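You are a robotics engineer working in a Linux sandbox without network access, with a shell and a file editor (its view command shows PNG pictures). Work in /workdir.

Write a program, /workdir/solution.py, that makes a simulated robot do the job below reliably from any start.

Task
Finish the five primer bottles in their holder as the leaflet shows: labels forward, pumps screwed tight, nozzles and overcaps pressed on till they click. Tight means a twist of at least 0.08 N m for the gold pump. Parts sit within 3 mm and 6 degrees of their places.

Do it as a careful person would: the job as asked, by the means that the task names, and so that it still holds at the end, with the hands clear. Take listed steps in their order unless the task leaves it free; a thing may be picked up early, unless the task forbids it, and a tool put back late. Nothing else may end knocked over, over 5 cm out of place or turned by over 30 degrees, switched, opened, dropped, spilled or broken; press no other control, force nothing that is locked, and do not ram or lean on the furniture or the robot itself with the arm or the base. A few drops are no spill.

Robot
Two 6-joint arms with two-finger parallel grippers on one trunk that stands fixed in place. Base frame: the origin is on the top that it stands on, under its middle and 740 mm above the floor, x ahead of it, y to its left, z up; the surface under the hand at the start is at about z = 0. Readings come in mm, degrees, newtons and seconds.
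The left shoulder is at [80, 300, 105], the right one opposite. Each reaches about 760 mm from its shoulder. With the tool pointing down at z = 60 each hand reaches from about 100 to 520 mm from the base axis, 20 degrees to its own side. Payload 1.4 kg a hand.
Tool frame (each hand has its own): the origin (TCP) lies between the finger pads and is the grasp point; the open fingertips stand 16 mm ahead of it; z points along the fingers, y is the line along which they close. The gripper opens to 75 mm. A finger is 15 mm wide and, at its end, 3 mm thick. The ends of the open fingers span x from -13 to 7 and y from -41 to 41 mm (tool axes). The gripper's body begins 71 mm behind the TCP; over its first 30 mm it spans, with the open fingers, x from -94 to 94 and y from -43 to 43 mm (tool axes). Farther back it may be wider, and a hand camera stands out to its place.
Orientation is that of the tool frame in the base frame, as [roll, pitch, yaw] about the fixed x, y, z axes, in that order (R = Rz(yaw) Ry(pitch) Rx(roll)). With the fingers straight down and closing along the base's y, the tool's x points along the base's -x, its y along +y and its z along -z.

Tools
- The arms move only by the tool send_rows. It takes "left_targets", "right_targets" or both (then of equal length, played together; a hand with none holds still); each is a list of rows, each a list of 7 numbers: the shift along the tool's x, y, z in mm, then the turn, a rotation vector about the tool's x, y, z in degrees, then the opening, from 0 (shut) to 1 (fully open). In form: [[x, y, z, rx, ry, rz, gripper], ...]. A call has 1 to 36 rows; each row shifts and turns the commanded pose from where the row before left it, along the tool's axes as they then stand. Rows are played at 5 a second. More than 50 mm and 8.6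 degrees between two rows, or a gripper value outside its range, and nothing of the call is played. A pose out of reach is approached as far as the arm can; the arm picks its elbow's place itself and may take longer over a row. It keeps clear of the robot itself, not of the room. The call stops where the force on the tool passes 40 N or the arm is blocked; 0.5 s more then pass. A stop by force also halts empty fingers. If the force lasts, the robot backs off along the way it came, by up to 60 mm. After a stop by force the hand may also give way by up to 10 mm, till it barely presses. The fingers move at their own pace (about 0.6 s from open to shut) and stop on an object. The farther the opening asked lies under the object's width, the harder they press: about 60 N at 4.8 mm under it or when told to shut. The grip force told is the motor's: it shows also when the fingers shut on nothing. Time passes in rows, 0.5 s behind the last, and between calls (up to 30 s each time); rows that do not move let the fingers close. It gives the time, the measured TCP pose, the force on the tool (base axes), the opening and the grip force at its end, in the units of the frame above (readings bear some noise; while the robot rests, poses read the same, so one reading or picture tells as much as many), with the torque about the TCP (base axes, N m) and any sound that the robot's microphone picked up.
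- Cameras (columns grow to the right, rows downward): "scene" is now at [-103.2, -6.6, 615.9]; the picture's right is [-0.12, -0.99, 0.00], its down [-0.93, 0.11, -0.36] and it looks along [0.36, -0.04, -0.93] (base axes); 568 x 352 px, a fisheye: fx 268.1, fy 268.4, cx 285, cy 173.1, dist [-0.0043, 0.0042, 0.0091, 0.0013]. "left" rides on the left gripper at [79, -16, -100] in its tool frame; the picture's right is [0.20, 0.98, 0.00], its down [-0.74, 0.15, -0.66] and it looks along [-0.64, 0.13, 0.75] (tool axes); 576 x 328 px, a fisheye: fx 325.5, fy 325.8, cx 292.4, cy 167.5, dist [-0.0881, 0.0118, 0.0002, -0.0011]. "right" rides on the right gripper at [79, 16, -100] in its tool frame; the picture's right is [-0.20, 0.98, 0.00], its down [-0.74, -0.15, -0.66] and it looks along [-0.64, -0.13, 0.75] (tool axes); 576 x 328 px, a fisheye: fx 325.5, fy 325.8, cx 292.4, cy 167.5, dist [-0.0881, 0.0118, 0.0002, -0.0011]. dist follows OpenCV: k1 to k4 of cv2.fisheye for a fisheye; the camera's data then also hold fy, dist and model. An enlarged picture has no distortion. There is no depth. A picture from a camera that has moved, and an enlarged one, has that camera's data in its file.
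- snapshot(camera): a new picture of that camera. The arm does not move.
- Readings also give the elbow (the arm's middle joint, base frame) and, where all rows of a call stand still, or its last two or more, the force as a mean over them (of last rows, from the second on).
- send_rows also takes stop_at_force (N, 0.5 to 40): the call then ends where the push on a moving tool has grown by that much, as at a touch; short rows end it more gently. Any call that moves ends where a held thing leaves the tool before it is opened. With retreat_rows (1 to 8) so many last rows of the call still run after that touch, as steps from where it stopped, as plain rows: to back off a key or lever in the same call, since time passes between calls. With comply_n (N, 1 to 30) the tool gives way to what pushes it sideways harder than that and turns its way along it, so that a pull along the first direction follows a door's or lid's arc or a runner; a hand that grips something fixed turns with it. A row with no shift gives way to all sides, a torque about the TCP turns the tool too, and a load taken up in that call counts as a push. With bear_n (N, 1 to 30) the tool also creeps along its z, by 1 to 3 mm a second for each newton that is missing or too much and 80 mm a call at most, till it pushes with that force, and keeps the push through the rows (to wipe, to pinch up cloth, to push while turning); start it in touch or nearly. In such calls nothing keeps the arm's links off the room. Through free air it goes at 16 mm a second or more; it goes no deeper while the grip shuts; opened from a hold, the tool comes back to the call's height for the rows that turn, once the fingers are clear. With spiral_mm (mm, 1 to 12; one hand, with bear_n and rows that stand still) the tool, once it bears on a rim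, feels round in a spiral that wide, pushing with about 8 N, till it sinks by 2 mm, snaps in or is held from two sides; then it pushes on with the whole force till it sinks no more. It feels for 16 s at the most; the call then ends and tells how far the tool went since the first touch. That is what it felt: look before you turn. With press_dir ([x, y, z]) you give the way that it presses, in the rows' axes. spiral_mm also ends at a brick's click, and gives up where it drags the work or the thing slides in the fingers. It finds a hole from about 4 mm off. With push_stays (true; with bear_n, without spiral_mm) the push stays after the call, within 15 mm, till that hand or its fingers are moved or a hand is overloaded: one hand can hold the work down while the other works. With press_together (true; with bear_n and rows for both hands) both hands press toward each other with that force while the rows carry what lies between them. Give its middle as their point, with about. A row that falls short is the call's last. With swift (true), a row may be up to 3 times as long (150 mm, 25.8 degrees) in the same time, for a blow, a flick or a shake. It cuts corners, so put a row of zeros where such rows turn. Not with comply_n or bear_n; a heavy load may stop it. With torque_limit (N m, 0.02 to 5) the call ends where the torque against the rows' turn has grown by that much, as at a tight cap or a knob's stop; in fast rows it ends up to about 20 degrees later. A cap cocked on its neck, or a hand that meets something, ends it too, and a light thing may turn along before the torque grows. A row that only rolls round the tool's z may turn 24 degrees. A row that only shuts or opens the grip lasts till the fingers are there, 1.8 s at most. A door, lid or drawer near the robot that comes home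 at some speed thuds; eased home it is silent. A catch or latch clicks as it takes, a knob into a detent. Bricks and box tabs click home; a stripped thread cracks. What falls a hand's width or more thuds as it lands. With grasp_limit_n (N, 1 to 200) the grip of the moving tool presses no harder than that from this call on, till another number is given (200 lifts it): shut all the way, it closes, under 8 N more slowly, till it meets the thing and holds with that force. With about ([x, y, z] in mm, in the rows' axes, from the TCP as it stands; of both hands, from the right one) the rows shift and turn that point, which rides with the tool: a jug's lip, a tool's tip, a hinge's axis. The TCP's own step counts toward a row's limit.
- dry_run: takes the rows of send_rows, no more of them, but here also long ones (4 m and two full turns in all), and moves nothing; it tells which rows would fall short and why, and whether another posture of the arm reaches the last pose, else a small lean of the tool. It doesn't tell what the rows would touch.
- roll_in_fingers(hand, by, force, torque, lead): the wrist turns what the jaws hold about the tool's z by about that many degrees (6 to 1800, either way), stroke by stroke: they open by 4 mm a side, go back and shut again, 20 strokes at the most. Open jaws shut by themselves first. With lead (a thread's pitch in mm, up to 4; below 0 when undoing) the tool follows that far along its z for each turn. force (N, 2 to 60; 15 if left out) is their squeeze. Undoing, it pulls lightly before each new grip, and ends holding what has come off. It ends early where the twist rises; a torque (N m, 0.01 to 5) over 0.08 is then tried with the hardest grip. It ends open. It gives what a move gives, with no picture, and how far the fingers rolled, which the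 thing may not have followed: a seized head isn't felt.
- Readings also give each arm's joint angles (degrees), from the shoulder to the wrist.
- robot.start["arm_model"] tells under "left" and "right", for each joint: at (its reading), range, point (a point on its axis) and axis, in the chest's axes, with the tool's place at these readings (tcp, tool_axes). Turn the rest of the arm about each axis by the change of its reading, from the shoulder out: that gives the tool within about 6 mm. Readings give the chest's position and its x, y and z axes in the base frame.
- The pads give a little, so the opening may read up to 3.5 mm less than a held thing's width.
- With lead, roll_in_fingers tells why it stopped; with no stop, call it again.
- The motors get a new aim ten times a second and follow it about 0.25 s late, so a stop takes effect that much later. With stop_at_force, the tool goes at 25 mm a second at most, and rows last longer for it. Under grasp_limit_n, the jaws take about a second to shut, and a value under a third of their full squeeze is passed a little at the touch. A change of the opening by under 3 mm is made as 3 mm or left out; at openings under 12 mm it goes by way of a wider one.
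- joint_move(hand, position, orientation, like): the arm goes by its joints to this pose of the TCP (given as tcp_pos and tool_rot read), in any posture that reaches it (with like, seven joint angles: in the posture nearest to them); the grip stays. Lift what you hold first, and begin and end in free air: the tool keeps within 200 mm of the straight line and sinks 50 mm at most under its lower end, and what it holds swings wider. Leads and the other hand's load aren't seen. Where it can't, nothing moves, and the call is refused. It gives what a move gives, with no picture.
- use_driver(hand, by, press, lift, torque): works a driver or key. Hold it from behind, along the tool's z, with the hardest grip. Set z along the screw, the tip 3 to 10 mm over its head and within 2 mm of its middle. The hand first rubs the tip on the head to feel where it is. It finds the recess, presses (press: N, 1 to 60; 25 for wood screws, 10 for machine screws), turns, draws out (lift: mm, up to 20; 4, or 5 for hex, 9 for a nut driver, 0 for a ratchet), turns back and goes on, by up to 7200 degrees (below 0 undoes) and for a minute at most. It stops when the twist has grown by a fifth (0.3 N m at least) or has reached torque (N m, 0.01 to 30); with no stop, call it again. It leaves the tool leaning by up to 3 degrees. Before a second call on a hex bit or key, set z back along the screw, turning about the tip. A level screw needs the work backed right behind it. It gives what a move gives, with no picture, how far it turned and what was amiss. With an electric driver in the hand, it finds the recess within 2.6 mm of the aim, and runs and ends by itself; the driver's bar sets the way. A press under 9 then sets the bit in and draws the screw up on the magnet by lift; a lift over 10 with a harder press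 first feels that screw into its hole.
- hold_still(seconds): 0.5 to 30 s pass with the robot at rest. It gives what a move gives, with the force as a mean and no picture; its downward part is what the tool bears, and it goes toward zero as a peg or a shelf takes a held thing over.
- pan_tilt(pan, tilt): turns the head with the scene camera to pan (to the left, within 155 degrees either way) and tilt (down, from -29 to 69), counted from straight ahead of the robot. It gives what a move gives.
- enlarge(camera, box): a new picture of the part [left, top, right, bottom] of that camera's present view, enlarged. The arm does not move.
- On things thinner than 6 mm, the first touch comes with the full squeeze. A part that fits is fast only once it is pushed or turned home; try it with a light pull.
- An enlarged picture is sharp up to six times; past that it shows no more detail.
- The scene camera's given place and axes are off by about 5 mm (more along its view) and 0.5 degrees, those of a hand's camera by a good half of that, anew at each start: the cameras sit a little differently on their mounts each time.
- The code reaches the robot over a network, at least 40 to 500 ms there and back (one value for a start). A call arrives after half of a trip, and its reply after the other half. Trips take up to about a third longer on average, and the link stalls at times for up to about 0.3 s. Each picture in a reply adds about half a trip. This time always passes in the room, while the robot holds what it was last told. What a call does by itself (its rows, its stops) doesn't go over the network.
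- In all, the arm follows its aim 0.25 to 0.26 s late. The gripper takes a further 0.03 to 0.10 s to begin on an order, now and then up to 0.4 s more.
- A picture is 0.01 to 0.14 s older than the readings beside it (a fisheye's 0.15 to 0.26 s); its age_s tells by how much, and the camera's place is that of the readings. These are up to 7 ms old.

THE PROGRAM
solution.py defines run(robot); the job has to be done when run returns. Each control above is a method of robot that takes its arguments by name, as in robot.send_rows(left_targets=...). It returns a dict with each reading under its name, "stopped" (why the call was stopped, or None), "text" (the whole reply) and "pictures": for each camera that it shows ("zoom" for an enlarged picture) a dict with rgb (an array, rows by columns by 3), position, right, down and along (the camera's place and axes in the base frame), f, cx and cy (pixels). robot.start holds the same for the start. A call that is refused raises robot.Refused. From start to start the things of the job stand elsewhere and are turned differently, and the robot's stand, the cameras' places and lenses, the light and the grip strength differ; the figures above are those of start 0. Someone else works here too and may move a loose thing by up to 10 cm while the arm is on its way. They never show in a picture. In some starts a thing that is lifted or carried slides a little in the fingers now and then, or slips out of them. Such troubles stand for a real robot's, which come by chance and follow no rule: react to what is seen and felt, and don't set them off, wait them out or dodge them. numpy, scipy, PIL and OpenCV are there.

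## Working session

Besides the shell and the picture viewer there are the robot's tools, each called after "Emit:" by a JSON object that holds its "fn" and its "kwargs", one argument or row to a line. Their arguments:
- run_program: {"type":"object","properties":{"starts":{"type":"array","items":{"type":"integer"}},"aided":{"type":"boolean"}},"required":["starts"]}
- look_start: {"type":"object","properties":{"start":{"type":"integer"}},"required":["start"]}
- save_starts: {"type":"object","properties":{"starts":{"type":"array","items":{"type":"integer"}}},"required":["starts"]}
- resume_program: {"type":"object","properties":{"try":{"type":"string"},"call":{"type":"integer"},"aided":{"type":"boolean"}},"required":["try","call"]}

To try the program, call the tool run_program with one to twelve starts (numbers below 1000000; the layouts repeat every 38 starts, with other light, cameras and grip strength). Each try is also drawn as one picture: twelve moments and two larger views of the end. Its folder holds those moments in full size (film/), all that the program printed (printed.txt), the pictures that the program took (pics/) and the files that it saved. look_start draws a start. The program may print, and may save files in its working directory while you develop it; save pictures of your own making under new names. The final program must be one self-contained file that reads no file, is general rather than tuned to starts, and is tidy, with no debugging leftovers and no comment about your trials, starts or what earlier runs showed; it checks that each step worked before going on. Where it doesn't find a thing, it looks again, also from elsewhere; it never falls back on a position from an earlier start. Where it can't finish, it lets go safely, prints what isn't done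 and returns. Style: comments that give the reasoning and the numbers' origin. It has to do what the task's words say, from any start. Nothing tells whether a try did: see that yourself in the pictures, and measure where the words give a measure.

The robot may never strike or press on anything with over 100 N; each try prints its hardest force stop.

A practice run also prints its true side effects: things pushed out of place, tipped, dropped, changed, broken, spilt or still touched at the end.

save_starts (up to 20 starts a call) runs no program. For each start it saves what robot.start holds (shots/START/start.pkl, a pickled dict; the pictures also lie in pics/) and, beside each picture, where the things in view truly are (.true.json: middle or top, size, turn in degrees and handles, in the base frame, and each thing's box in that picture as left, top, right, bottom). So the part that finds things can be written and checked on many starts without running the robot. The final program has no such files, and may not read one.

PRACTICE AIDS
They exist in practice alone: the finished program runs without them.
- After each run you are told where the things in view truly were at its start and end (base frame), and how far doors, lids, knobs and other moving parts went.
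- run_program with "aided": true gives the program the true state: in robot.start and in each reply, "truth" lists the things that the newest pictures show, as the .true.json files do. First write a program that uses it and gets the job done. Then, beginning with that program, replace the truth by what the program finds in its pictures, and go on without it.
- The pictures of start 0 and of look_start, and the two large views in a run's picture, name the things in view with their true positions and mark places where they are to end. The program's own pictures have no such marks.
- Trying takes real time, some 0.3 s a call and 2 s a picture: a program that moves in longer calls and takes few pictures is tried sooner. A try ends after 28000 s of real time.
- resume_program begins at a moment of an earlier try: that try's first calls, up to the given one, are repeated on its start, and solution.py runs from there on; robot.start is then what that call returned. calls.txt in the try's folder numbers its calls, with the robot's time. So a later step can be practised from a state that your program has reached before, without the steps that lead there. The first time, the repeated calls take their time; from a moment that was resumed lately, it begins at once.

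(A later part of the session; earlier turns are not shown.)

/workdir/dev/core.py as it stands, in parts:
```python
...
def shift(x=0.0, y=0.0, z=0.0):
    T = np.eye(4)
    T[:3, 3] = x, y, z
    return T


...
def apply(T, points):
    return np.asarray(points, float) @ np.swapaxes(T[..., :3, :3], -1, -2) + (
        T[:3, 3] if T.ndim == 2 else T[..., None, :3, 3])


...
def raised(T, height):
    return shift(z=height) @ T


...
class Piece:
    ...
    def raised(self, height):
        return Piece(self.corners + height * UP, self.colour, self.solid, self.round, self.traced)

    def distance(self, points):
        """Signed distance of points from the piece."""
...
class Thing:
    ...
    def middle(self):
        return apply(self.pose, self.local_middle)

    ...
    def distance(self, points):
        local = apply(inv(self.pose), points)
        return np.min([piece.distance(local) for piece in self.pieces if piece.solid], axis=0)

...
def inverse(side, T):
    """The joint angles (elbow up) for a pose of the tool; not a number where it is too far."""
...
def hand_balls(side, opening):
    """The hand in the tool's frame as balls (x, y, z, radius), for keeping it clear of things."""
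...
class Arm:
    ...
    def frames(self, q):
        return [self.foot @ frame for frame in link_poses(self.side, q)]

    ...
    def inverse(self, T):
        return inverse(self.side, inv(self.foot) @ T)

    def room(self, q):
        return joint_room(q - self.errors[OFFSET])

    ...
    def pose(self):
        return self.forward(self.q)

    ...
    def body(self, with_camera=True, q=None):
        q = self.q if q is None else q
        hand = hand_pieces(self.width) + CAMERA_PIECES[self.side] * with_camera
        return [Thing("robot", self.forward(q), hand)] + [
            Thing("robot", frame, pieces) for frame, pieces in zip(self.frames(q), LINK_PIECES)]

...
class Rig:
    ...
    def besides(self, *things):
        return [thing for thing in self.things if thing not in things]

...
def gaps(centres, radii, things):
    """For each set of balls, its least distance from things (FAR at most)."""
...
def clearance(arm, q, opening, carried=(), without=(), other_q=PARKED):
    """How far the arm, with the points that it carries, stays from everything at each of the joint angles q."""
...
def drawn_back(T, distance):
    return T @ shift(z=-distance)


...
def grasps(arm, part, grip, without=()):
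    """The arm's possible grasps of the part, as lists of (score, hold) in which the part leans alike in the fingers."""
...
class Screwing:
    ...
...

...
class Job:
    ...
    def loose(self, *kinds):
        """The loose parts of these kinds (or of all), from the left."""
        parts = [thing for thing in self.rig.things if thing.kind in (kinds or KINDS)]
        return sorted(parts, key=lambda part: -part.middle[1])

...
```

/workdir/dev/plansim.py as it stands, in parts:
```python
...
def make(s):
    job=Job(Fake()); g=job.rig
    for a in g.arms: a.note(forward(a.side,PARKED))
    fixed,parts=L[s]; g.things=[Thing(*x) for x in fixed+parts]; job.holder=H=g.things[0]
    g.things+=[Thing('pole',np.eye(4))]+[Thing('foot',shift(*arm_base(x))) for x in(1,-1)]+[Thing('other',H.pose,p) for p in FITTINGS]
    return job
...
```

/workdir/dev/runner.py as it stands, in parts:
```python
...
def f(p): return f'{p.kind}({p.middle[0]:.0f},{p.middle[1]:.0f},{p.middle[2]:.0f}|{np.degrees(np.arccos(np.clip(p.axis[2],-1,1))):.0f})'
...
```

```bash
    FINGERTIPS = 67.0  # over the bottle's lower end: on the collar, loose or tight, and clear of the shoulder
    OPENING = 39.0

    def __init__(self, rig, stack, pump):
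        self.rig, self.stack, self.pump = rig, stack, pump
        self.point = stack.point(self.FINGERTIPS)
        self.arm = self.first = self.span = None

    def pose(self, angle):
        """The tool's pose so far, clockwise, from where a stroke begins."""
        return hand_pose(self.point, self.first - angle, np.zeros_like(angle)) @ shift(z=-16)

    def turned(self):
        return (self.first - heading(-self.arm.pose[:3, 0]) + 60) % 360 - 60

    def strokes(self):
        """The strokes for which there is room, as (arm, first heading, span); the long and roomy ones first."""
        self.first, runs = 0.0, []
        poses = self.pose(np.arange(0, 360, 5.0))
        for arm in self.rig.arms:
            scores = rate(arm, [poses, raised(poses, 8)], self.OPENING, [self.stack, self.pump])
            for first, count in itertools.product(range(0, 72, 2), range(7, 42, 4)):
                worst = scores[(first + np.arange(count)) % 72].min()
                if worst > 0:
                    runs.append((count + 2 * min(worst, 9) + 6 * (not arm.parked), arm, -5.0 * first, 5.0 * (count - 1)))
        return [run[1:] for run in sorted(runs, key=lambda run: -run[0])]

    def approach(self):
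        for self.arm, self.first, self.span in self.strokes()[:60:3]:
            take_turn(self.arm)
            self.arm.opening = self.OPENING
            with contextlib.suppress(NoWay):
                travel(self.arm, reachable(self.arm, raised(self.pose(0), 42)), margin=15.0,
                       onward=self.pose(np.linspace(0, self.span + 3, 7)))
                return
        raise Trouble("no hand has room to turn the pump")

    def swing(self, to, sink=0.0, **options):
        angles = np.linspace(self.turned(), to, int(abs(to - self.turned()) / 7.5) + 2)[1:]
        poses = [raised(self.pose(angle), -sink * (1 + angle / 360 * THREAD_PITCH / 2)) for angle in angles]
        self.arm.lead = np.zeros(6)  # it changes all along the stroke
        return self.rig.play({self.arm: aims_for(self.arm, poses)}, **options)["stopped"]

    def run(self):
        self.approach()
        arm, stack = self.arm, self.stack
        view = look_at(arm, stack.point(60), 70)
        self.point = apply(measure_base(view, stack, self.rig.besides(stack), self.point), (0, 0, self.FINGERTIPS))
        steer(arm, arm.forward(reachable(arm, raised(self.pose(0), 25))), 1.5)
        # The twist passes 0.08 N m some 30 degrees before a hard stop. A stop at 0.3 N m is well
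        # above the wrist's friction, and counts once a fresh grip meets it again at once.
        total, stops = 0.0, 0
        while stops < 2:
            if total > 1500:
                raise Trouble("the pump does not get tight")
            steer(arm, self.pose(0), 0.9)
            set_opening(arm, 0.0, grasp_limit_n=35.0)
            if not holds(arm, GRIPS["pump"][0]):
                raise Trouble("the fingers did not get hold of the pump's collar")
            stopped = self.swing(self.span, sink=2.0, torque_limit=0.3)
            trace("stroke", self.turned(), stopped)
            if stopped and "torque" not in stopped:
                raise Trouble("the hand was stopped while it turned the pump")
            stops = 0 if not stopped else stops + 1 if self.turned() < 30 else 1
            total += max(self.turned(), 40)
            set_opening(arm, self.OPENING)
            find_aim(arm)
            if stops < 2 and self.swing(0.0):
                raise Trouble("the hand was stopped on its way back round the pump")
        rise(arm, 35)
        if total < 500:  # it takes two turns from where it rests, so see whether it is down
            self.pump.pose = stack.pose @ shift(z=SEATS["pump"])
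            seen, error = measure_seated(arm, self.pump, stack)
            trace("tight", (inv(error @ self.pump.pose) @ seen)[2, 3])
            if (inv(error @ self.pump.pose) @ seen)[2, 3] > 2.5:
                raise Trouble("the pump is stuck before it is down")
E
cat > src/pa_job.py <<'E'


# ======================================================================================
# The job
# ======================================================================================

STEPS = ("bottle", "pump", "nozzle", "overcap")  # the leaflet's order: all five of each in turn
EASY, FAIR = 8.0, 4.5  # scores of moves that leave room for errors of some millimetres, and of about one


class Job:
    def __init__(self, robot):
        self.rig = Rig(robot)
        self.holder = None
        self.counts = [0] * 5     # how many parts are home at each pocket, from the left
        self.stacks = [None] * 5  # each bottle with these parts, as one thing
        self.doubtful = []        # pockets at which a part may have been left on its seat, but not home
        self.stale = True         # whether the loose parts have to be looked for
        self.setbacks = 0         # since the last part went home
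        self.dice = np.random.default_rng(3)

    # ---- what is where

    def kind_for(self, pocket):
        return STEPS[self.counts[pocket]] if self.counts[pocket] else COLOURS[pocket]

    def open_pockets(self):
        return [k for k, count in enumerate(self.counts) if count == min(self.counts)]

    def base(self, pocket):
        return self.stacks[pocket] or self.holder

    def floor(self, pocket):
        return self.holder.pose @ shift(0, PITCH * (2 - pocket), POCKET_FLOOR)

    def seat(self, pocket):
        """Where the pocket's next part is to be let go."""
        return raised(self.floor(pocket), {**SEATS, "pump": PUMP_LOOSE}.get(self.kind_for(pocket), 0.0))

    def loose(self, *kinds):
        """The loose parts of these kinds (or of all), from the left."""
        parts = [thing for thing in self.rig.things if thing.kind in (kinds or KINDS)]
        return sorted(parts, key=lambda part: -part.middle[1])

    def record(self, pocket, part):
        """The part is home, and from now on one with its bottle."""
        self.counts[pocket] += 1
        stack = Thing("stack", self.floor(pocket), stack_pieces(COLOURS[pocket], self.counts[pocket]))
        self.rig.things = self.rig.besides(part, self.stacks[pocket]) + [stack]
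        self.stacks[pocket], self.doubtful, self.setbacks = stack, [], 0

    def prepare(self):
        """Find the fixed things, and calibrate both arms and all cameras on them."""
        rig = self.rig
        rig.play({arm: arm.aims_along([PARKED]) for arm in rig.arms})
        rig.turn_head(0, 58)
        view = rig.look(None, slab((200, 400), (-430, 530), (0,)).corners)
        self.holder = holder = find_holder([view])
        holder.pose = Fit([view], holder, [], (10, 10, 0.01, 0.01, 0.01, 3), reach=8).pose
        rack = Thing("rack", holder.pose @ shift(60, -240))
        rig.things = [holder, rack, Thing("pole", np.eye(4)), *(Thing("foot", shift(*arm_base(side))) for side in (1, -1)),
                      *(Thing("other", holder.pose, pieces) for pieces in FITTINGS)]
        calibration = Calibration(rig, [holder, rack])
        for pan in (30, 0, -30):
            rig.turn_head(pan, 58)
            calibration.sight(None, rig.look(None, np.vstack([holder.corners(), rack.corners()])))
        rig.things.append(find_leaflet([view], holder))
        for arm in rig.arms:
            calibration.run(arm)
            park(arm)

    def take_stock(self):
        """Forget where the loose parts were, and find them afresh."""
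        former = self.loose()
        self.rig.things = self.rig.besides(*former)
        wanted = collections.Counter(kind for pocket, colour in enumerate(COLOURS)
                                     for kind in (colour, *STEPS[1:])[self.counts[pocket]:])
        survey(self.rig, self.holder, wanted, former)
        self.stale = False
        trace("stock", self)

    # ---- choosing the next move

    @contextlib.contextmanager
    def holder_filled(self):
        """For planning: as if all bottles stood in the holder."""
        things, stacks = self.rig.things, self.stacks
        self.stacks = [stack or Thing("stack", self.floor(k), SHAPES[COLOURS[k]]) for k, stack in enumerate(stacks)]
        self.rig.things = self.rig.besides(*stacks) + self.stacks
        try:
            yield
        finally:
            self.rig.things, self.stacks = things, stacks

    def direct(self, part, pocket, known, without=()):
        return direct_moves(self.rig.arms, part, self.seat(pocket), self.base(pocket), pocket, known, without)

    def relays(self, part, pockets=()):
        """Moves that put the part elsewhere, judged also by how well it can be fitted at pockets from there."""
        moves, verdicts, known = [], {}, {}
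        for move in sorted(relay_moves(self.rig.arms, part), key=lambda move: -move.score):
            resting = come_to_rest(part, move.goal)
            way = resting.pose[:2, 0 if stands(resting) else 2] * (part.kind in COLOURS or not stands(resting))
            key = (*np.round(resting.middle / 30), *np.round(way * 2), round(resting.axis[2]))
            if key not in verdicts and len(verdicts) < 40 and sum(score > EASY for score in verdicts.values()) < 5:
                onward = [each.score for pocket in pockets for each in self.direct(resting, pocket, known, [part])]
                verdicts[key] = max(onward, default=0.0) if pockets else ease(self.rig.arms, resting, [part])
            moves.append(move._replace(score=jointly(move.score, max(verdicts.get(key, 0.0), 0.5))))
        return moves

    def in_the_way(self):
        """Parts that lie on the holder, or so near to it that its bottles would hem them in."""
        for part in self.loose():
            gap = self.holder.pieces[0].distance(apply(inv(self.holder.pose), part.corners() * (1, 1, 0) + 5 * UP)).min()
            if gap < -2:
                yield part
            elif gap < 80 and part.kind not in COLOURS and min(self.counts) == 0:
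                with self.holder_filled():
                    later = ease(self.rig.arms, part)
                if later < FAIR and ease(self.rig.arms, part) > later + 1:
                    yield part

    def hindrances(self, part):
        """The loose parts without which this one would be easier to take."""
        near = sorted(self.loose(), key=lambda other: other.distance(apply(part.pose, part.skin)).min())
        near, before = [other for other in near if other is not part][:5], ease(self.rig.arms, part)
        for count in range(1, len(near) + 1):
            if before < FAIR and ease(self.rig.arms, part, near[:count]) > before + 2:
                return near[:count][::-1]
        return []

    def ways_to_free(self, part, moves):
        """Lists of moves: the fair ones among these, those that make room round the part, and the rest."""
        yield [move for move in moves if move.score >= FAIR]
        for other in self.hindrances(part):
            yield self.relays(other)
        yield [move for move in moves if move.score < FAIR]

    def options(self):
        """Lists of possible moves, those that are preferred first."""
        for part in self.in_the_way():
            yield from self.ways_to_free(part, self.relays(part))
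        pockets, known, moves = self.open_pockets(), {}, collections.defaultdict(list)
        # Parts from the left go to pockets on the left, so that mostly one arm reaches both.
        pairs = sorted((abs(rank - order) * (part.kind not in COLOURS), order, rank, part, pocket)
                       for order, pocket in enumerate(pockets)
                       for rank, part in enumerate(self.loose(self.kind_for(pocket))))
        for *_, part, pocket in pairs:
            direct = self.direct(part, pocket, known)
            yield [move for move in direct if move.score >= EASY]
            moves[part] += [move for move in direct if move.score < EASY]
        for part in moves:  # a second grasp has its risks, too
            relays = self.relays(part, [pocket for *_, other, pocket in pairs if other is part][:2])
            moves[part] += [move._replace(score=0.75 * move.score) for move in relays]
            yield [move for move in moves[part] if move.score >= FAIR]
        for part in moves:
            yield from self.ways_to_free(part, [move for move in moves[part] if move.score < FAIR])

    def approach(self, moves):
        """The best of these moves that can be made, or None. After setbacks, others get their turn."""
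        return approach(sorted(moves, key=lambda move: -move.score + 0.5 * move.arm.parked
                               + 0.3 * self.setbacks * self.dice.normal()))

    # ---- doing it

    def find_on_seat(self, pocket):
        """Look from a few sides whether the pocket's next part sits on its seat. Gives a move that grasps it, or None."""
        part, base = Thing(self.kind_for(pocket), self.seat(pocket)), self.base(pocket)
        self.rig.things = [thing for thing in self.rig.things if thing.kind not in KINDS or not overlap(thing, part)] + [part]
        grip = GRIPS[part.kind][0]
        moves = [Move(score, arm, part, grip, hold, part.pose, pocket) for arm in self.rig.arms
                 for group in grasps(arm, part, grip) for score, hold in group if abs(hold[0, 2]) < 0.45]
        for _ in range(3):
            move = self.approach(moves)
            if move is None:
                break
            with contextlib.suppress(Trouble):
                part.pose, error = measure_seated(move.arm, part, base)
                return move._replace(goal=error @ move.goal)
            moves = [other for other in moves if angle_between(other.hold[1, :3], move.hold[1, :3]) > 50]
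        self.rig.things.remove(part)
        return None

    def finish(self, move):
        """See to it that a part that sits on its seat is home."""
        arm, part, base = move.arm, move.part, self.base(move.pocket)
        self.doubtful = [move.pocket]
        if part.kind in COLOURS:
            seen, error = measure_seated(arm, part.at(move.goal), base)
            off = twist_of(inv(error @ move.goal) @ seen)
            trace("seated", off)
            if norm(off[:3]) > 3 or norm(off[3:]) > 5:
                self.doubtful = []
                raise Trouble(f"the {part.kind} bottle does not sit in its pocket")
        elif part.kind == "pump":
            Screwing(self.rig, base, part).run()
        else:
            grasp(move)
            if not press(arm, move.goal @ inv(arm.hold)):
                raise Trouble(f"the {part.kind} did not snap on")
        self.record(move.pocket, part)

    def step(self):
        """Get one part home, or at least nearer to that."""
        trace("step", self)
        while self.doubtful:
            move = self.find_on_seat(self.doubtful.pop())
            if move:
                return self.finish(move)
        if self.stale:
            self.take_stock()
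        move = next(filter(None, map(self.approach, self.options())), None)
        if move is None:
            self.doubtful = self.open_pockets()
            raise Trouble(f"no {STEPS[min(self.counts)]} can be taken")
        trace("move", self, move, move.pocket)
        pick(move)
        if move.pocket is None:
            return put_down(move.arm, [move.goal])
        base = self.base(move.pocket)
        seat = carry_over(move.arm, base, move.goal)
        self.doubtful = [move.pocket]
        if move.part.kind in ("nozzle", "overcap"):
            press_on(move.arm, base, seat)
            return self.record(move.pocket, move.part)
        insert(move.arm, base, seat)
        self.finish(move._replace(goal=seat))

    def free_hands(self):
        """Put down what a hand still holds, and draw both arms back."""
        for arm in self.rig.arms:
            if not arm.parked:
                relax(arm)
                if arm.held and holds(arm, arm.grip):
                    self.doubtful = []
                    rise(arm, max(OVER_PARTS - arm.held.corners()[:, 2].min(), 5))
                    put_down(arm)
                else:
                    let_go(arm, 30)
                park(arm)

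    def run(self):
        self.prepare()
        self.work()

    def work(self):
        for _ in range(80):
            if min(self.counts) == len(STEPS) or self.setbacks > 4:
                break
            try:
                if self.stale:
                    self.free_hands()
                self.step()
            except Trouble as trouble:
                print(f"Trying again: {trouble}.")
                trace("trouble", self, trouble)
                self.setbacks += 1
                self.stale = True
        with contextlib.suppress(Trouble):
            self.free_hands()
        print(self.counts)


def run(robot):
    Job(robot).run()
E
python - <<'E'
from sub import sub
sub('p4_robot.py','''has not moved."""
''','''has not moved."""


class Blocked(Trouble):
    """The hand has met something."""
''')
sub('p5_motion.py','raise Trouble(f"the {arm.name} hand has met something")','raise Blocked(f"the {arm.name} hand has met something")',
'''def follow(arm, corners, rest=1):
    """Go through these true joint angles, then stand still for rest rows."""
    aims = arm.aims_along([q - arm.bias(q) for q in corners])
    if arm.rig.play({arm: aims + aims[-1:] * rest})["stopped"]:
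        raise Trouble(f"the {arm.name} arm was stopped on its way")
''','''def follow(arm, corners):
    """Go through these true joint angles, and come to rest."""
    aims = arm.aims_along([q - arm.bias(q) for q in corners])
    if arm.rig.play({arm: aims + aims[-1:]})["stopped"]:
        raise Trouble(f"the {arm.name} arm was stopped on its way")
    arm.lead = inverse(arm.side, arm.aim) - arm.read_q
''')
sub('p2_vision.py','''            if piece.traced and view.depth(apply(thing.pose, piece.corners)).min() > 15:
                pixels = view.project(apply(thing.pose, piece.corners))
                order = cv2.convexHull(pixels.astype(np.float32), returnPoints=False)[:, 0]
                order = np.r_[order, order[0]]
                hulls.append((piece, piece.corners[order], pixels[order]))
''','''            corners = view.in_front(apply(thing.pose, piece.corners))
            if piece.traced and len(corners) > 2:
                pixels = view.project(corners)
                order = cv2.convexHull(pixels.astype(np.float32), returnPoints=False)[:, 0]
                order = np.r_[order, order[0]]
                hulls.append((piece, corners[order], pixels[order]))
''','''            points.append(corners[side] * (1 - share) + corners[side + 1] * share)
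''','''            nearness = 1 / view.depth(corners)[:, None]  # so that the points are evenly spread in the picture
            first, second = nearness[side] * (1 - share), nearness[side + 1] * share
            points.append((corners[side] * first + corners[side + 1] * second) / (first + second))
''','points, normals, owners = apply(thing.pose, np.vstack(points)), np.vstack(normals), np.array(owners)','points, normals, owners = np.vstack(points), np.vstack(normals), np.array(owners)',
'''    def project(self, points):''','''    def in_front(self, corners):
        """The corners of what is left of a convex piece once the part beside and behind the camera is cut off."""
        depths = self.depth(corners) - 40
        ahead = depths > 0
        near, far = corners[~ahead][:, None], corners[ahead]
        share = depths[~ahead][:, None] / (depths[~ahead][:, None] - depths[ahead])
        return np.vstack([far, (near + share[..., None] * (far - near)).reshape(-1, 3)])

    def project(self, points):''',
'''outline that lies on edges, and seen the share of the whole outline that was visible.''','''outline that lies on edges, count the number of its points, and seen their share of all.''',
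'''        self.score = self.seen = 0.0
        self.information''','''        self.score = self.seen = self.count = 0
        self.information''','''                self.score = self.seen = 0.0
''','''                self.score = self.seen = self.count = 0
''','self.seen = seen.max()','self.seen, self.count = seen.max(), len(offsets)',
'''self.gap = max(2.0, 0.9 * view.scale(thing.middle))  # glossy rims mirror the bench; judge past them''','''self.scale = view.scale(self.points.mean(0) if keep.any() else thing.middle)
        self.gap = max(2.0, 0.9 * self.scale)  # glossy rims mirror the bench; judge past them''',
'np.hypot(0.4, 0.1 * view.scale(thing.middle))','np.hypot(0.4, 0.1 * outline.scale)')
sub('p7_survey.py','''def survey(rig, holder, wanted, tries, odd_kinds=("pump",)):
    """Find the wanted loose parts afresh: with the head's camera, then with the hands' for the rest."""
''','''def survey(rig, holder, wanted, former):
    """Find the wanted loose parts afresh: with the head's camera, then with the hands' for the rest.

    former tells where they were before, if they have been found before; some may have fallen since.
    """
''','''            sought = {kind: count for kind, count in wanted.items() if kind in odd_kinds or not odd}''','''            sought = {kind: count for kind, count in wanted.items() if kind == "pump" or former or not odd}''',
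'''    for _ in range(tries):
''','''    for part in former:
        if not any(other.kind == part.kind and norm(other.middle - part.middle) < 15 for other in rig.things):
            search.odds[norm(search.cells[:, :2] - part.middle[:2], axis=1) < 45] *= 10
    for _ in range(12):
''')
E
python build.py
cat > plansim.py <<'E'
from runner import *
L=pickle.load(open('layouts.pkl','rb')); start=pickle.load(open('../shots/0/start.pkl','rb'))
class Fake:
    Refused=KeyError
    def __init__(s): s.start=start
def approach_(moves):
    failed=collections.defaultdict(list)
    for m in moves:
        a=m.arm; T=m.part.pose@inv(m.hold); a.opening=m.grip.opening
        if len(failed[a])<25 and not any(abs(a.inverse(T)-q).max()<9 for q in failed[a]):
            if next(routes(a,a.inverse(drawn_back(T,HOVER)),20.),None): return m
            failed[a].append(a.inverse(T))
core.approach=approach_
def make(s):
    job=Job(Fake()); g=job.rig
    for a in g.arms: a.note(forward(a.side,PARKED))
    fixed,parts=L[s]; g.things=[Thing(*x) for x in fixed+parts]; job.holder=H=g.things[0]
    g.things+=[Thing('pole',np.eye(4))]+[Thing('foot',shift(*arm_base(x))) for x in(1,-1)]+[Thing('other',H.pose,p) for p in FITTINGS]
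    return job
def sim(job,s):
    t0=time.time(); out=[]; g=job.rig; n=0; low=[]
    while min(job.counts)<4 and n<36:
        n+=1
        if not any(job.loose(job.kind_for(k)) for k in job.open_pockets()):
            for k in job.open_pockets(): job.record(k,None)
            continue
        m=next(filter(None,map(job.approach,job.options())),None)
        if m is None:
            k=job.open_pockets()[0]; p=job.loose(job.kind_for(k))[0]; out.append('FAIL '+f(p)); job.record(k,p); continue
        k=m.pocket
        if k is None: out.append(f'{min(job.counts)}:{f(m.part)}->{f(m.part.at(m.goal))[-17:]} {how(m)}'); m.part.pose=come_to_rest(m.part,m.goal).pose
        else:
            if m.score<EASY: low.append(f'{f(m.part)}{how(m)}')
            if m.part.kind=='pump':
                m.part.pose=m.goal; sc=Screwing(g,job.stacks[k],m.part).strokes()
                if not sc or sc[0][2]<150: out.append(f'span{sc and sc[0][2]}')
            job.record(k,m.part)
    print(s,f'{time.time()-t0:.0f}s',' | '.join(out),'LOW',*low,flush=True)
if __name__=='__main__':
    for s in map(int,sys.argv[1:] or L): sim(make(s),s)
E
python - <<'E'
s=open('runner.py').read()
s=s.replace("class JobTracer","""def how(m):
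    T=m.part.pose@inv(m.hold); return f'{m.arm.name[0]} slant{np.degrees(np.arccos(-T[2,2])):.0f} bank{np.degrees(np.arcsin(abs(T[2,1]))):.0f} w{m.grip.width:.0f} s{m.score:.1f}'
class JobTracer""")
s=s.replace("m.arm.name,round(m.yaw),m.lean,f'score {m.score:.1f} ->'","how(m),'->'")
s=s.replace("        elif what=='push'","        elif what=='lag': s.lags.append(round(a[0]))\n        elif what=='push'").replace("    def __call__(s,what,*a):\n        n=s.robot.n+s.base;","    lags=[]\n    def __call__(s,what,*a):\n        if what!='lag' and s.lags: log('  lags',*s.lags); s.lags.clear()\n        n=s.robot.n+s.base;")
open('runner.py','w').write(s)
E
(python plansim.py 0 1 2 3 4 5 6 7 > o1.txt 2>&1 &) ; python plansim.py 8 9 10 11 13 15 17 18 > o2.txt 2>&1; sleep 20; cat o1.txt o2.txt
```

```text
0 49s 1:pump(427,-25,12|90)->mp(165,-90,12|90) r slant0 bank0 w25 s8.4 | 1:pump(481,-164,12|90)->ump(150,75,12|90) r slant7 bank0 w25 s8.5 | 1:pump(147,-195,12|90)->pump(450,0,12|90) l slant45 bank0 w25 s8.2 | 1:pump(237,-299,12|90)->ump(150,75,12|90) r slant50 bank36 w4 s6.2 LOW overcap(172,-327,15|0)r slant15 bank0 w25 s6.5
1 47s 0:pump(262,-151,12|90)->ump(150,30,12|90) r slant0 bank0 w9 s5.2 | 1:pump(170,-104,12|90)->ump(150,30,12|90) r slant7 bank0 w25 s8.5 | 1:pump(455,-142,12|90)->ump(150,30,12|90) r slant32 bank12 w25 s8.0 | 1:pump(532,-272,12|90)->ump(150,30,12|90) r slant15 bank0 w25 s8.5 LOW
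2 38s 1:pump(165,-97,12|90)->pump(150,0,12|90) r slant0 bank0 w25 s8.5 | 1:pump(291,-226,12|90)->mp(150,-30,12|90) r slant8 bank0 w4 s5.4 | FAIL pump(153,-294,12|90) LOW
3 49s 1:pump(415,90,12|90)->mp(150,105,12|90) l slant7 bank0 w25 s8.4 | 1:pump(175,-54,12|90)->mp(150,105,12|90) l slant0 bank0 w25 s8.6 | 1:pump(117,-164,12|90)->mp(150,-15,12|90) r slant12 bank12 w25 s8.0 LOW
4 45s 1:pump(263,42,12|90)->p(225,-135,12|90) r slant12 bank12 w4 s7.1 | 1:pump(483,-205,12|90)->pump(150,0,12|90) r slant15 bank0 w25 s8.5 | 1:pump(304,-206,12|90)->pump(150,0,12|90) r slant0 bank0 w25 s8.5 LOW overcap(345,31,15|0)l slant15 bank0 w25 s7.5
5 51s 1:pump(451,-109,12|90)->pump(150,0,12|90) r slant15 bank0 w25 s8.5 | 1:pump(553,-335,13|90)->pump(150,0,12|90) r slant19 bank12 w25 s8.2 | 1:nozzle(239,-178,7|0)->zzle(435,120,7|0) l slant30 bank0 w16 s10.7 | 1:pump(286,-193,12|90)->pump(435,0,12|90) r slant25 bank12 w4 s6.3 LOW
6 34s 0:pump(247,5,33|129)->mp(405,150,12|90) l slant6 bank0 w4 s10.7 | 1:pump(408,-50,12|90)->mp(405,105,12|90) l slant15 bank0 w25 s8.6 | 1:pump(489,-193,12|90)->ump(405,60,12|90) r slant50 bank36 w4 s6.7 LOW pump(442,-148,12|90)r slant25 bank12 w25 s6.0
7 46s 1:pump(310,-107,12|90)->mp(405,165,12|90) l slant32 bank12 w4 s5.6 | 1:pump(201,-392,12|90)->pump(405,0,12|90) r slant7 bank0 w25 s8.5 | 1:pump(410,-410,12|90)->pump(405,0,12|90) r slant15 bank0 w4 s7.9 | 3:overcap(224,-162,15|0)->cap(405,-60,15|0) r slant8 bank0 w25 s2.4 LOW
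8 46s 1:pump(552,-287,12|90)->pump(150,0,12|90) r slant12 bank12 w4 s7.5 | 1:pump(529,-336,12|90)->mp(150,-60,12|90) r slant19 bank12 w25 s8.2 | 1:pump(345,-17,12|90)->pump(150,0,12|90) r slant25 bank12 w4 s3.2 LOW
9 63s 0:orange(180,243,38|0)->nge(450,285,38|0) l slant45 bank0 w34 s4.5 | 1:pump(220,-139,12|90)->mp(165,-30,12|90) r slant12 bank12 w25 s8.2 | 1:pump(299,-338,12|90)->mp(165,-30,12|90) r slant0 bank0 w25 s8.5 | 1:pump(221,-347,12|90)->mp(165,-30,12|90) r slant14 bank12 w25 s8.2 | 1:pump(264,-15,12|90)->mp(165,-30,12|90) l slant50 bank36 w4 s1.5 LOW
10 35s 1:pump(449,-348,12|90)->ump(150,60,12|90) r slant7 bank0 w25 s8.5 | 1:pump(188,-364,12|90)->ump(435,30,12|90) r slant28 bank24 w4 s6.4 | 1:pump(302,-401,12|90)->ump(150,60,12|90) r slant7 bank0 w25 s8.5 LOW
11 62s FAIL pink(154,283,38|0) | 1:pump(573,-20,12|90)->p(285,-135,12|90) r slant32 bank24 w4 s7.2 | 1:pump(335,-1,12|90)->mp(150,105,12|90) l slant37 bank36 w4 s3.1 | 1:pump(150,105,12|90)->p(300,-195,12|90) r slant8 bank0 w25 s7.7 LOW nozzle(245,23,7|0)r slant30 bank0 w16 s5.5 overcap(628,-13,15|0)r slant45 bank0 w25 s4.7
13 34s 0:yellow(257,162,38|0)->llow(150,75,38|0) l slant0 bank0 w34 s11.2 | 1:pump(442,-79,12|90)->mp(150,-60,12|90) l slant30 bank0 w25 s8.5 | 1:pump(408,-444,13|90)->mp(150,-60,12|90) r slant0 bank0 w9 s8.1 LOW
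15 57s 0:pump(180,-237,12|90)->ump(180,90,12|90) l slant32 bank12 w25 s7.2 | 0:nozzle(179,-284,7|0)->ozzle(435,-0,7|0) r slant7 bank0 w16 s7.2 | 0:pump(243,-381,12|90)->mp(240,180,12|90) r slant32 bank24 w4 s5.8 | 0:purple(366,126,38|0)->rple(270,90,38|0) l slant8 bank0 w34 s8.7 | 1:pump(192,-326,12|90)->ump(210,90,12|90) r slant25 bank24 w4 s4.6 | 1:pump(157,-376,12|90)->ump(150,75,12|90) r slant12 bank12 w4 s7.2 LOW
17 54s 1:pump(203,94,12|90)->mp(255,-90,12|90) r slant15 bank0 w4 s7.7 | 1:pump(384,1,12|90)->mp(255,-90,12|90) r slant14 bank12 w25 s8.2 | 1:pump(474,-59,12|90)->mp(270,-30,12|90) r slant15 bank0 w25 s8.3 | 1:pump(270,-30,12|90)->p(240,-105,12|90) r slant0 bank0 w25 s8.2 LOW nozzle(170,253,7|0)l slant7 bank0 w16 s4.6
18 37s 1:pump(224,-159,13|90)->mp(225,195,12|90) l slant19 bank12 w25 s8.3 | 1:pump(246,-377,12|90)->mp(285,195,12|90) r slant46 bank36 w4 s4.6 | 1:pump(432,-450,13|90)->mp(435,-60,12|90) r slant15 bank0 w25 s8.4 | 1:pump(300,-511,12|90)->mp(435,-60,12|90) r slant7 bank0 w25 s8.1 LOW overcap(164,-241,15|0)l slant45 bank0 w25 s7.4
```

```bash
cd /workdir/dev; cat > why.py <<'E'
from plansim import *
def why(job,part,top=4):
    g=job.rig
    for arm in g.arms:
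        out=[]
        for grip in GRIPS[part.kind]:
            old=core.rate_grasps; rec=[]
            def rg(a,p,gr,poses,w=()): s=old(a,p,gr,poses,w); rec.append((poses,s)); return s
            core.rate_grasps=rg; grasps(arm,part,grip); core.rate_grasps=old
            if rec: out+=[(s,T,grip) for T,s in zip(*rec[0])]
        out.sort(key=lambda e:-e[0]); print(arm.name,len(out))
        for s,T,grip in out[:top]:
            L=[]
            for name,P in (('at',T),('20',drawn_back(T,20)),('hov',drawn_back(T,HOVER)),('up',raised(T,30))):
                q=arm.inverse(P[None]); fr=arm.frames(q); b=hand_balls(arm.side,grip.opening); h=apply(fr[-1]@shift(*TCP),b[:,:3])
                d={t.kind:gaps(h,b[:,3],[t])[0] for t in sorted(g.besides(part),key=lambda t:-gaps(h,b[:,3],[t])[0])}
                d.update({f'own{k}':(LINK_PIECES[k][0].distance(apply(inv(fr[k]),h))-b[:,3]).min() for k in(0,1)}); d['other']=gaps(h,b[:,3],g.arms[arm.side>0].body(q=PARKED))[0]; d['floor']=(h[...,2]-b[:,3])[:,b[:,2]<-15].min()
                k=min(d,key=d.get); L.append(f'{name}:{k}{d[k]:.0f}/c{clearance(arm,q,grip.opening,(),[part])[0]:.0f}/r{arm.room(q)[0]:.0f}')
            print(f'  s{s:.1f} h{grip.height:.0f} z',T[:3,2]*10,'x',T[:3,0]*10,'q',arm.inverse(T).round(),*L)
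if __name__=='__main__':
  for s,x,y in np.array(sys.argv[1:],int).reshape(-1,3):
    job=make(s); p=min(job.loose(),key=lambda p:norm(p.middle[:2]-(x,y))); print('##',s,f(p),p.pose[:3,0],p.axis); why(job,p)
E
python why.py 2 153 -294 11 154 283 9 180 243 7 224 -162
```

```text
## 2 pump(153,-294,12|90) [ 0.  0. -1.] [0.8 0.6 0. ]
left 38
  s-5.8 h61 z [-2.  -3.8 -9. ] x [-8.  -4.7  3.7] q [ 70.  62.  43.  58.  72. 106.] at:other-8/c-4/r12 20:rack4/c4/r13 hov:rack15/c15/r14 up:rack6/c6/r9
  s-22.4 h24 z [-4.1 -6.4 -6.5] x [ 7.4  1.7 -6.5] q [ 77.  49.  69.  22.  57. -66.] at:other-21/c-19/r44 20:other-18/c-15/r44 hov:other3/c2/r43 up:other-12/c-9/r40
  s-24.6 h24 z [-4.9 -5.3 -6.9] x [ 6.6  2.9 -6.9] q [ 76.  62.  42.  47.  52. -64.] at:other-23/c-21/r17 20:other-9/c-5/r19 hov:other10/c5/r21 up:other-21/c-19/r8
  s-25.9 h8 z [-5.8 -5.6 -6. ] x [ 5.9  2.2 -7.8] q [ 75.  61.  48.  38.  46. -62.] at:other-24/c-22/r23 20:other-11/c-7/r25 hov:holder-3/c-3/r27 up:other-24/c-22/r16
right 230
  s-0.7 h24 z [-2.3  3.3 -9.1] x [-8.2 -5.8 -0. ] q [-14. -13. 145.  67.  75. -52.] at:own1-2/c1/r21 20:own13/c2/r16 hov:own18/c4/r8 up:own1-3/c0/r12
  s-1.9 h24 z [-2.3  5.5 -8. ] x [-8.5 -5.1 -1.1] q [-27.  -3. 142.  71.  67. -66.] at:rack-0/c-0/r17 20:rack5/c5/r12 hov:own114/c6/r5 up:own10/c1/r9
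  s-3.8 h24 z [-1.2  6.1 -7.8] x [-8.8 -4.3 -2.1] q [-35.  -5. 144.  72.  64. -72.] at:own1-2/c1/r16 20:own13/c2/r11 hov:own19/c4/r4 up:own1-6/c-2/r8
  s-5.2 h8 z [-2.3  5.5 -8. ] x [-8.5 -5.1 -1.1] q [-32.  -4. 143.  72.  70. -71.] at:own0-7/c-3/r16 20:own0-0/c1/r11 hov:own110/c4/r4 up:own1-8/c-5/r7
## 11 pink(154,283,38|0) [-0.9  0.5 -0. ] [-0. -0.  1.]
left 38
  s-5.5 h47 z [-1.9 -3.3 -9.3] x [-4.8 -7.9  3.8] q [-26. -13. 141.  71.  78.  30.] at:own1-7/c-4/r17 20:own1-4/c-0/r12 hov:own1-3/c0/r5 up:own1-11/c-8/r9
  s-8.7 h47 z [-1.3 -2.2 -9.7] x [-5.  -8.3  2.5] q [-22. -21. 143.  70.  81.  35.] at:own1-10/c-6/r18 20:own1-7/c-4/r13 hov:own1-5/c-2/r6 up:own1-11/c-7/r10
  s-11.0 h47 z [-2.5 -4.3 -8.7] x [-4.5 -7.4  5. ] q [-29.  -5. 139.  72.  76.  26.] at:yellow-8/c-8/r16 20:own1-1/c1/r11 hov:own13/c2/r4 up:own1-8/c-5/r8
  s-15.4 h47 z [-0.6 -1.1 -9.9] x [-5.1 -8.5  1.3] q [-17. -29. 144.  70.  85.  41.] at:own1-15/c-12/r18 20:own1-10/c-7/r13 hov:own1-8/c-4/r6 up:own1-10/c-7/r11
right 3
  s-30.4 h47 z [ 4.2  6.8 -6. ] x [-3.1 -5.2 -8. ] q [ 86.  41.  79.  10. 111.  17.] at:other-28/c-26/r54 20:other-23/c-21/r56 hov:other-8/c-5/r55 up:other-22/c-20/r50
  s-34.3 h47 z [ 3.7  6.1 -7. ] x [-3.6 -6.  -7.1] q [ 85.  46.  67.  26. 108.  19.] at:other-31/c-30/r42 20:other-24/c-23/r45 hov:other-11/c-8/r49 up:other-23/c-21/r36
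  s-34.9 h47 z [ 3.2  5.2 -7.9] x [-4.1 -6.8 -6.1] q [ 84.  53.  49.  43. 105.  20.] at:other-31/c-30/r24 20:other-25/c-23/r27 hov:other-14/c-11/r31 up:other-22/c-20/r15
## 9 orange(180,243,38|0) [-0.9  0.5 -0. ] [-0. -0.  1.]
left 37
  s3.6 h47 z [-1.8 -3.3 -9.2] x [-4.5 -8.1  3.8] q [-12. -12. 140.  67.  73.  47.] at:green7/c4/r21 20:own113/c5/r16 hov:own118/c7/r8 up:own113/c5/r13
  s3.3 h47 z [-1.2 -2.3 -9.7] x [-4.7 -8.5  2.6] q [ -7. -19. 141.  66.  78.  53.] at:own18/c4/r22 20:own111/c5/r17 hov:own114/c6/r9 up:own110/c5/r14
  s3.2 h47 z [ 3.   5.3 -7.9] x [3.8 6.9 6.1] q [ 74.  -1. 140.  69. 116. -39.] at:own19/c4/r19 20:own113/c5/r14 hov:own19/c4/r6 up:own19/c4/r11
  s2.6 h47 z [  0.   0. -10.] x [-4.8 -8.8 -0. ] q [  7. -29. 143.  66.  90.  69.] at:own16/c3/r22 20:own111/c5/r17 hov:own117/c7/r10 up:own114/c6/r15
right 4
  s2.4 h47 z [ 3.9  7.  -6.1] x [-2.9 -5.3 -8. ] q [ 82.  32.  94.   3. 106.  13.] at:other4/c3/r62 20:other17/c7/r61 hov:pole28/c10/r60 up:other10/c5/r62
  s1.9 h47 z [ 3.4  6.2 -7.1] x [-3.4 -6.2 -7.1] q [ 81.  36.  83.  18. 104.  14.] at:other3/c2/r58 20:other12/c5/r60 hov:other22/c8/r63 up:other8/c4/r53
  s0.8 h47 z [ 3.   5.3 -7.9] x [-3.8 -6.9 -6.1] q [ 80.  42.  69.  33. 101.  15.] at:other-0/c1/r44 20:other6/c3/r46 hov:other19/c8/r49 up:other7/c3/r38
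  s-0.4 h47 z [ 2.5  4.4 -8.6] x [-4.2 -7.6 -5. ] q [79. 50. 52. 49. 99. 16.] at:other-3/c0/r27 20:other5/c3/r28 hov:other16/c7/r29 up:other5/c3/r18
## 7 overcap(224,-162,15|0) [1.  0.1 0. ] [-0. -0.  1.]
left 159
  s5.3 h19 z [-3.4 -3.6 -8.7] x [ 6.   6.3 -5. ] q [ 65.  44.  66.  58.  62. -66.] at:holder5/c5/r30 20:holder6/c6/r27 hov:holder29/c29/r20 up:holder14/c14/r24
  s4.6 h19 z [-4.2 -4.4 -7.9] x [ 5.5  5.7 -6.1] q [ 63.  42.  72.  52.  55. -67.] at:holder5/c5/r36 20:holder5/c5/r32 hov:holder25/c25/r26 up:holder14/c14/r30
  s4.5 h19 z [-2.6 -2.8 -9.2] x [ 6.4  6.7 -3.8] q [ 68.  48.  59.  64.  70. -64.] at:holder5/c5/r24 20:holder7/c7/r21 hov:holder32/c32/r14 up:holder14/c14/r17
  s3.2 h19 z [-1.8 -1.9 -9.7] x [ 6.7  7.  -2.6] q [ 70.  52.  51.  70.  77. -63.] at:holder4/c4/r18 20:holder8/c8/r13 hov:rack29/c29/r5 up:holder14/c14/r10
right 290
  s4.0 h19 z [ 0.7  1.1 -9.9] x [-5.2 -8.4 -1.3] q [ 42.  -6. 132.  46.  88. -16.] at:holder4/c4/r42 20:holder13/c9/r36 hov:rack25/c10/r29 up:holder16/c10/r34
  s3.8 h19 z [  0.   0. -10.] x [-3.4 -9.4 -0. ] q [ 45.   1. 127.  52.  90. -25.] at:holder4/c4/r36 20:holder13/c13/r31 hov:rack36/c35/r23 up:holder16/c16/r28
  s3.8 h19 z [  0.   0. -10.] x [-5.3 -8.5 -0. ] q [ 43.   1. 126.  52.  90. -15.] at:holder4/c4/r36 20:holder12/c12/r31 hov:rack32/c29/r23 up:holder16/c16/r28
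  s3.5 h19 z [ 1.4  2.2 -9.7] x [-5.1 -8.2 -2.6] q [ 40. -13. 138.  41.  85. -18.] at:holder4/c4/r37 20:own18/c4/r39 hov:own08/c4/r34 up:own116/c6/r40
```

```bash
cd /workdir/dev; ls; wc -l src/*.py 2>/dev/null || wc -l p*.py; cat ../solution.py; cat runner.py; cat build.py
```

```text
__pycache__
build.py
bundle.py
cal0.pkl
cal0.py
cal1.py
cal2.py
cal3.py
cal4.py
cal5.py
calls.py
core.py
dbg.py
exp_cal.py
exp_measure.py
exp_self.py
groups.pkl
harness.py
layouts.pkl
lg.py
lib0.py
maps.py
mklay.py
mont.py
o.txt
o1.txt
o2.txt
old.py
plansim.py
replay.py
runner.py
selfb.pkl
selfq.pkl
src
src_ctx3
src_ctx4
sub.py
t1.py
t10.py
t11.py
t12.py
t13.py
t14.py
t15.py
t16.py
t2.py
t20.py
t21.py
t22.py
t23.py
t24.py
t25.py
t3.py
t30.py
t31.py
t32.py
t33.py
t34.py
t35.py
t4.py
t5.py
t6.py
t7.py
t8.py
t9.py
why.py
    20 src/p0_head.py
   217 src/p1_geometry.py
   301 src/p2_vision.py
   130 src/p3_kinematics.py
   196 src/p4_robot.py
   228 src/p5_motion.py
   169 src/p6_calibration.py
   261 src/p7_survey.py
   182 src/p8_grasps.py
   344 src/p9_handling.py
   265 src/pa_job.py
  2313 total
import sys; sys.path.insert(0,'/workdir/dev')
from exp_self import go
def run(robot): go(robot)
"""Development wrapper: logs, overlays and checkpoints around the real program."""
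from exp_cal import *
import core
def f(p): return f'{p.kind}({p.middle[0]:.0f},{p.middle[1]:.0f},{p.middle[2]:.0f}|{np.degrees(np.arccos(np.clip(p.axis[2],-1,1))):.0f})'
def how(m):
    T=m.part.pose@inv(m.hold); return f'{m.arm.name[0]} slant{np.degrees(np.arccos(-T[2,2])):.0f} bank{np.degrees(np.arcsin(abs(T[2,1]))):.0f} w{m.grip.width:.0f} s{m.score:.1f}'
class JobTracer(Tracer):
    lags=[]
    def __call__(s,what,*a):
        if what!='lag' and s.lags: log('  lags',*s.lags); s.lags.clear()
        n=s.robot.n+s.base; g=s.g; t=f"[{n} {g.readings['clock']:.0f}s {time.time()-s.t0:.0f}r]"
        if what=='move':
            m=a[1]; log('==',t,f(m.part),how(m),'->',a[2] if a[2] is not None else f(m.part.at(m.goal)),a[0].counts)
        elif what=='step': checkpoint(a[0],g,f'ck{n}.pkl'); log('checkpoint',n)
        elif what=='stock': log('stock',t,[f(p)+f'{getattr(p,"quality",0):.2f}' for p in a[0].loose()])
        elif what=='trouble': log('!!',t,a[1],'|',brief(s.robot.last)[:300]); log(''.join(traceback.format_tb(a[1].__traceback__)[1:]).replace('/workdir/dev/','').replace('\n   ','')[:900])
        elif what=='lag': s.lags.append(round(a[0]))
        elif what=='push': log(f'  [{n}] push aim {a[0]:.0f} left {a[1]:.1f} force {a[2]:.1f}','SNAP'*a[3])
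        else: Tracer.__call__(s,what,*a)
class Listening(Logged):
    def __getattr__(s,name):
        fn=Logged.__getattr__(s,name)
        def call(**k):
            r=fn(**k); b=brief(r) if name!='dry_run' else ''
            if (r['stopped'] and 'torque' not in r['stopped']) or ('heard' in b and 'snap' not in b): log(f'  [{s.n}] ~~',name,b[:300])
            return r
        return call
def go(robot,ck=None,prep=None):
    robot=Listening(robot); robot.views=[]
    try:
        if ck:
            job=pickle.load(open(ck,'rb')); g=job.rig; g.robot=robot; g.readings=robot.start
        else: job=Job(robot); g=job.rig
        record_views(g,robot); tr=JobTracer(g,robot); tr.t0=time.time(); tr.base=int(ck.split('ck')[-1][:-4]) if ck else 0
        if prep: prep(job)
        job.work() if ck else job.run()
    finally: robot.save(views=robot.views)
import glob,sys
src=''.join(open(f).read() for f in sorted(glob.glob('/workdir/dev/src/p*.py'))).rstrip()+'\n'
open('/workdir/dev/core.py','w').write(src)
if 'final' in sys.argv: open('/workdir/solution.py','w').write(src)
```

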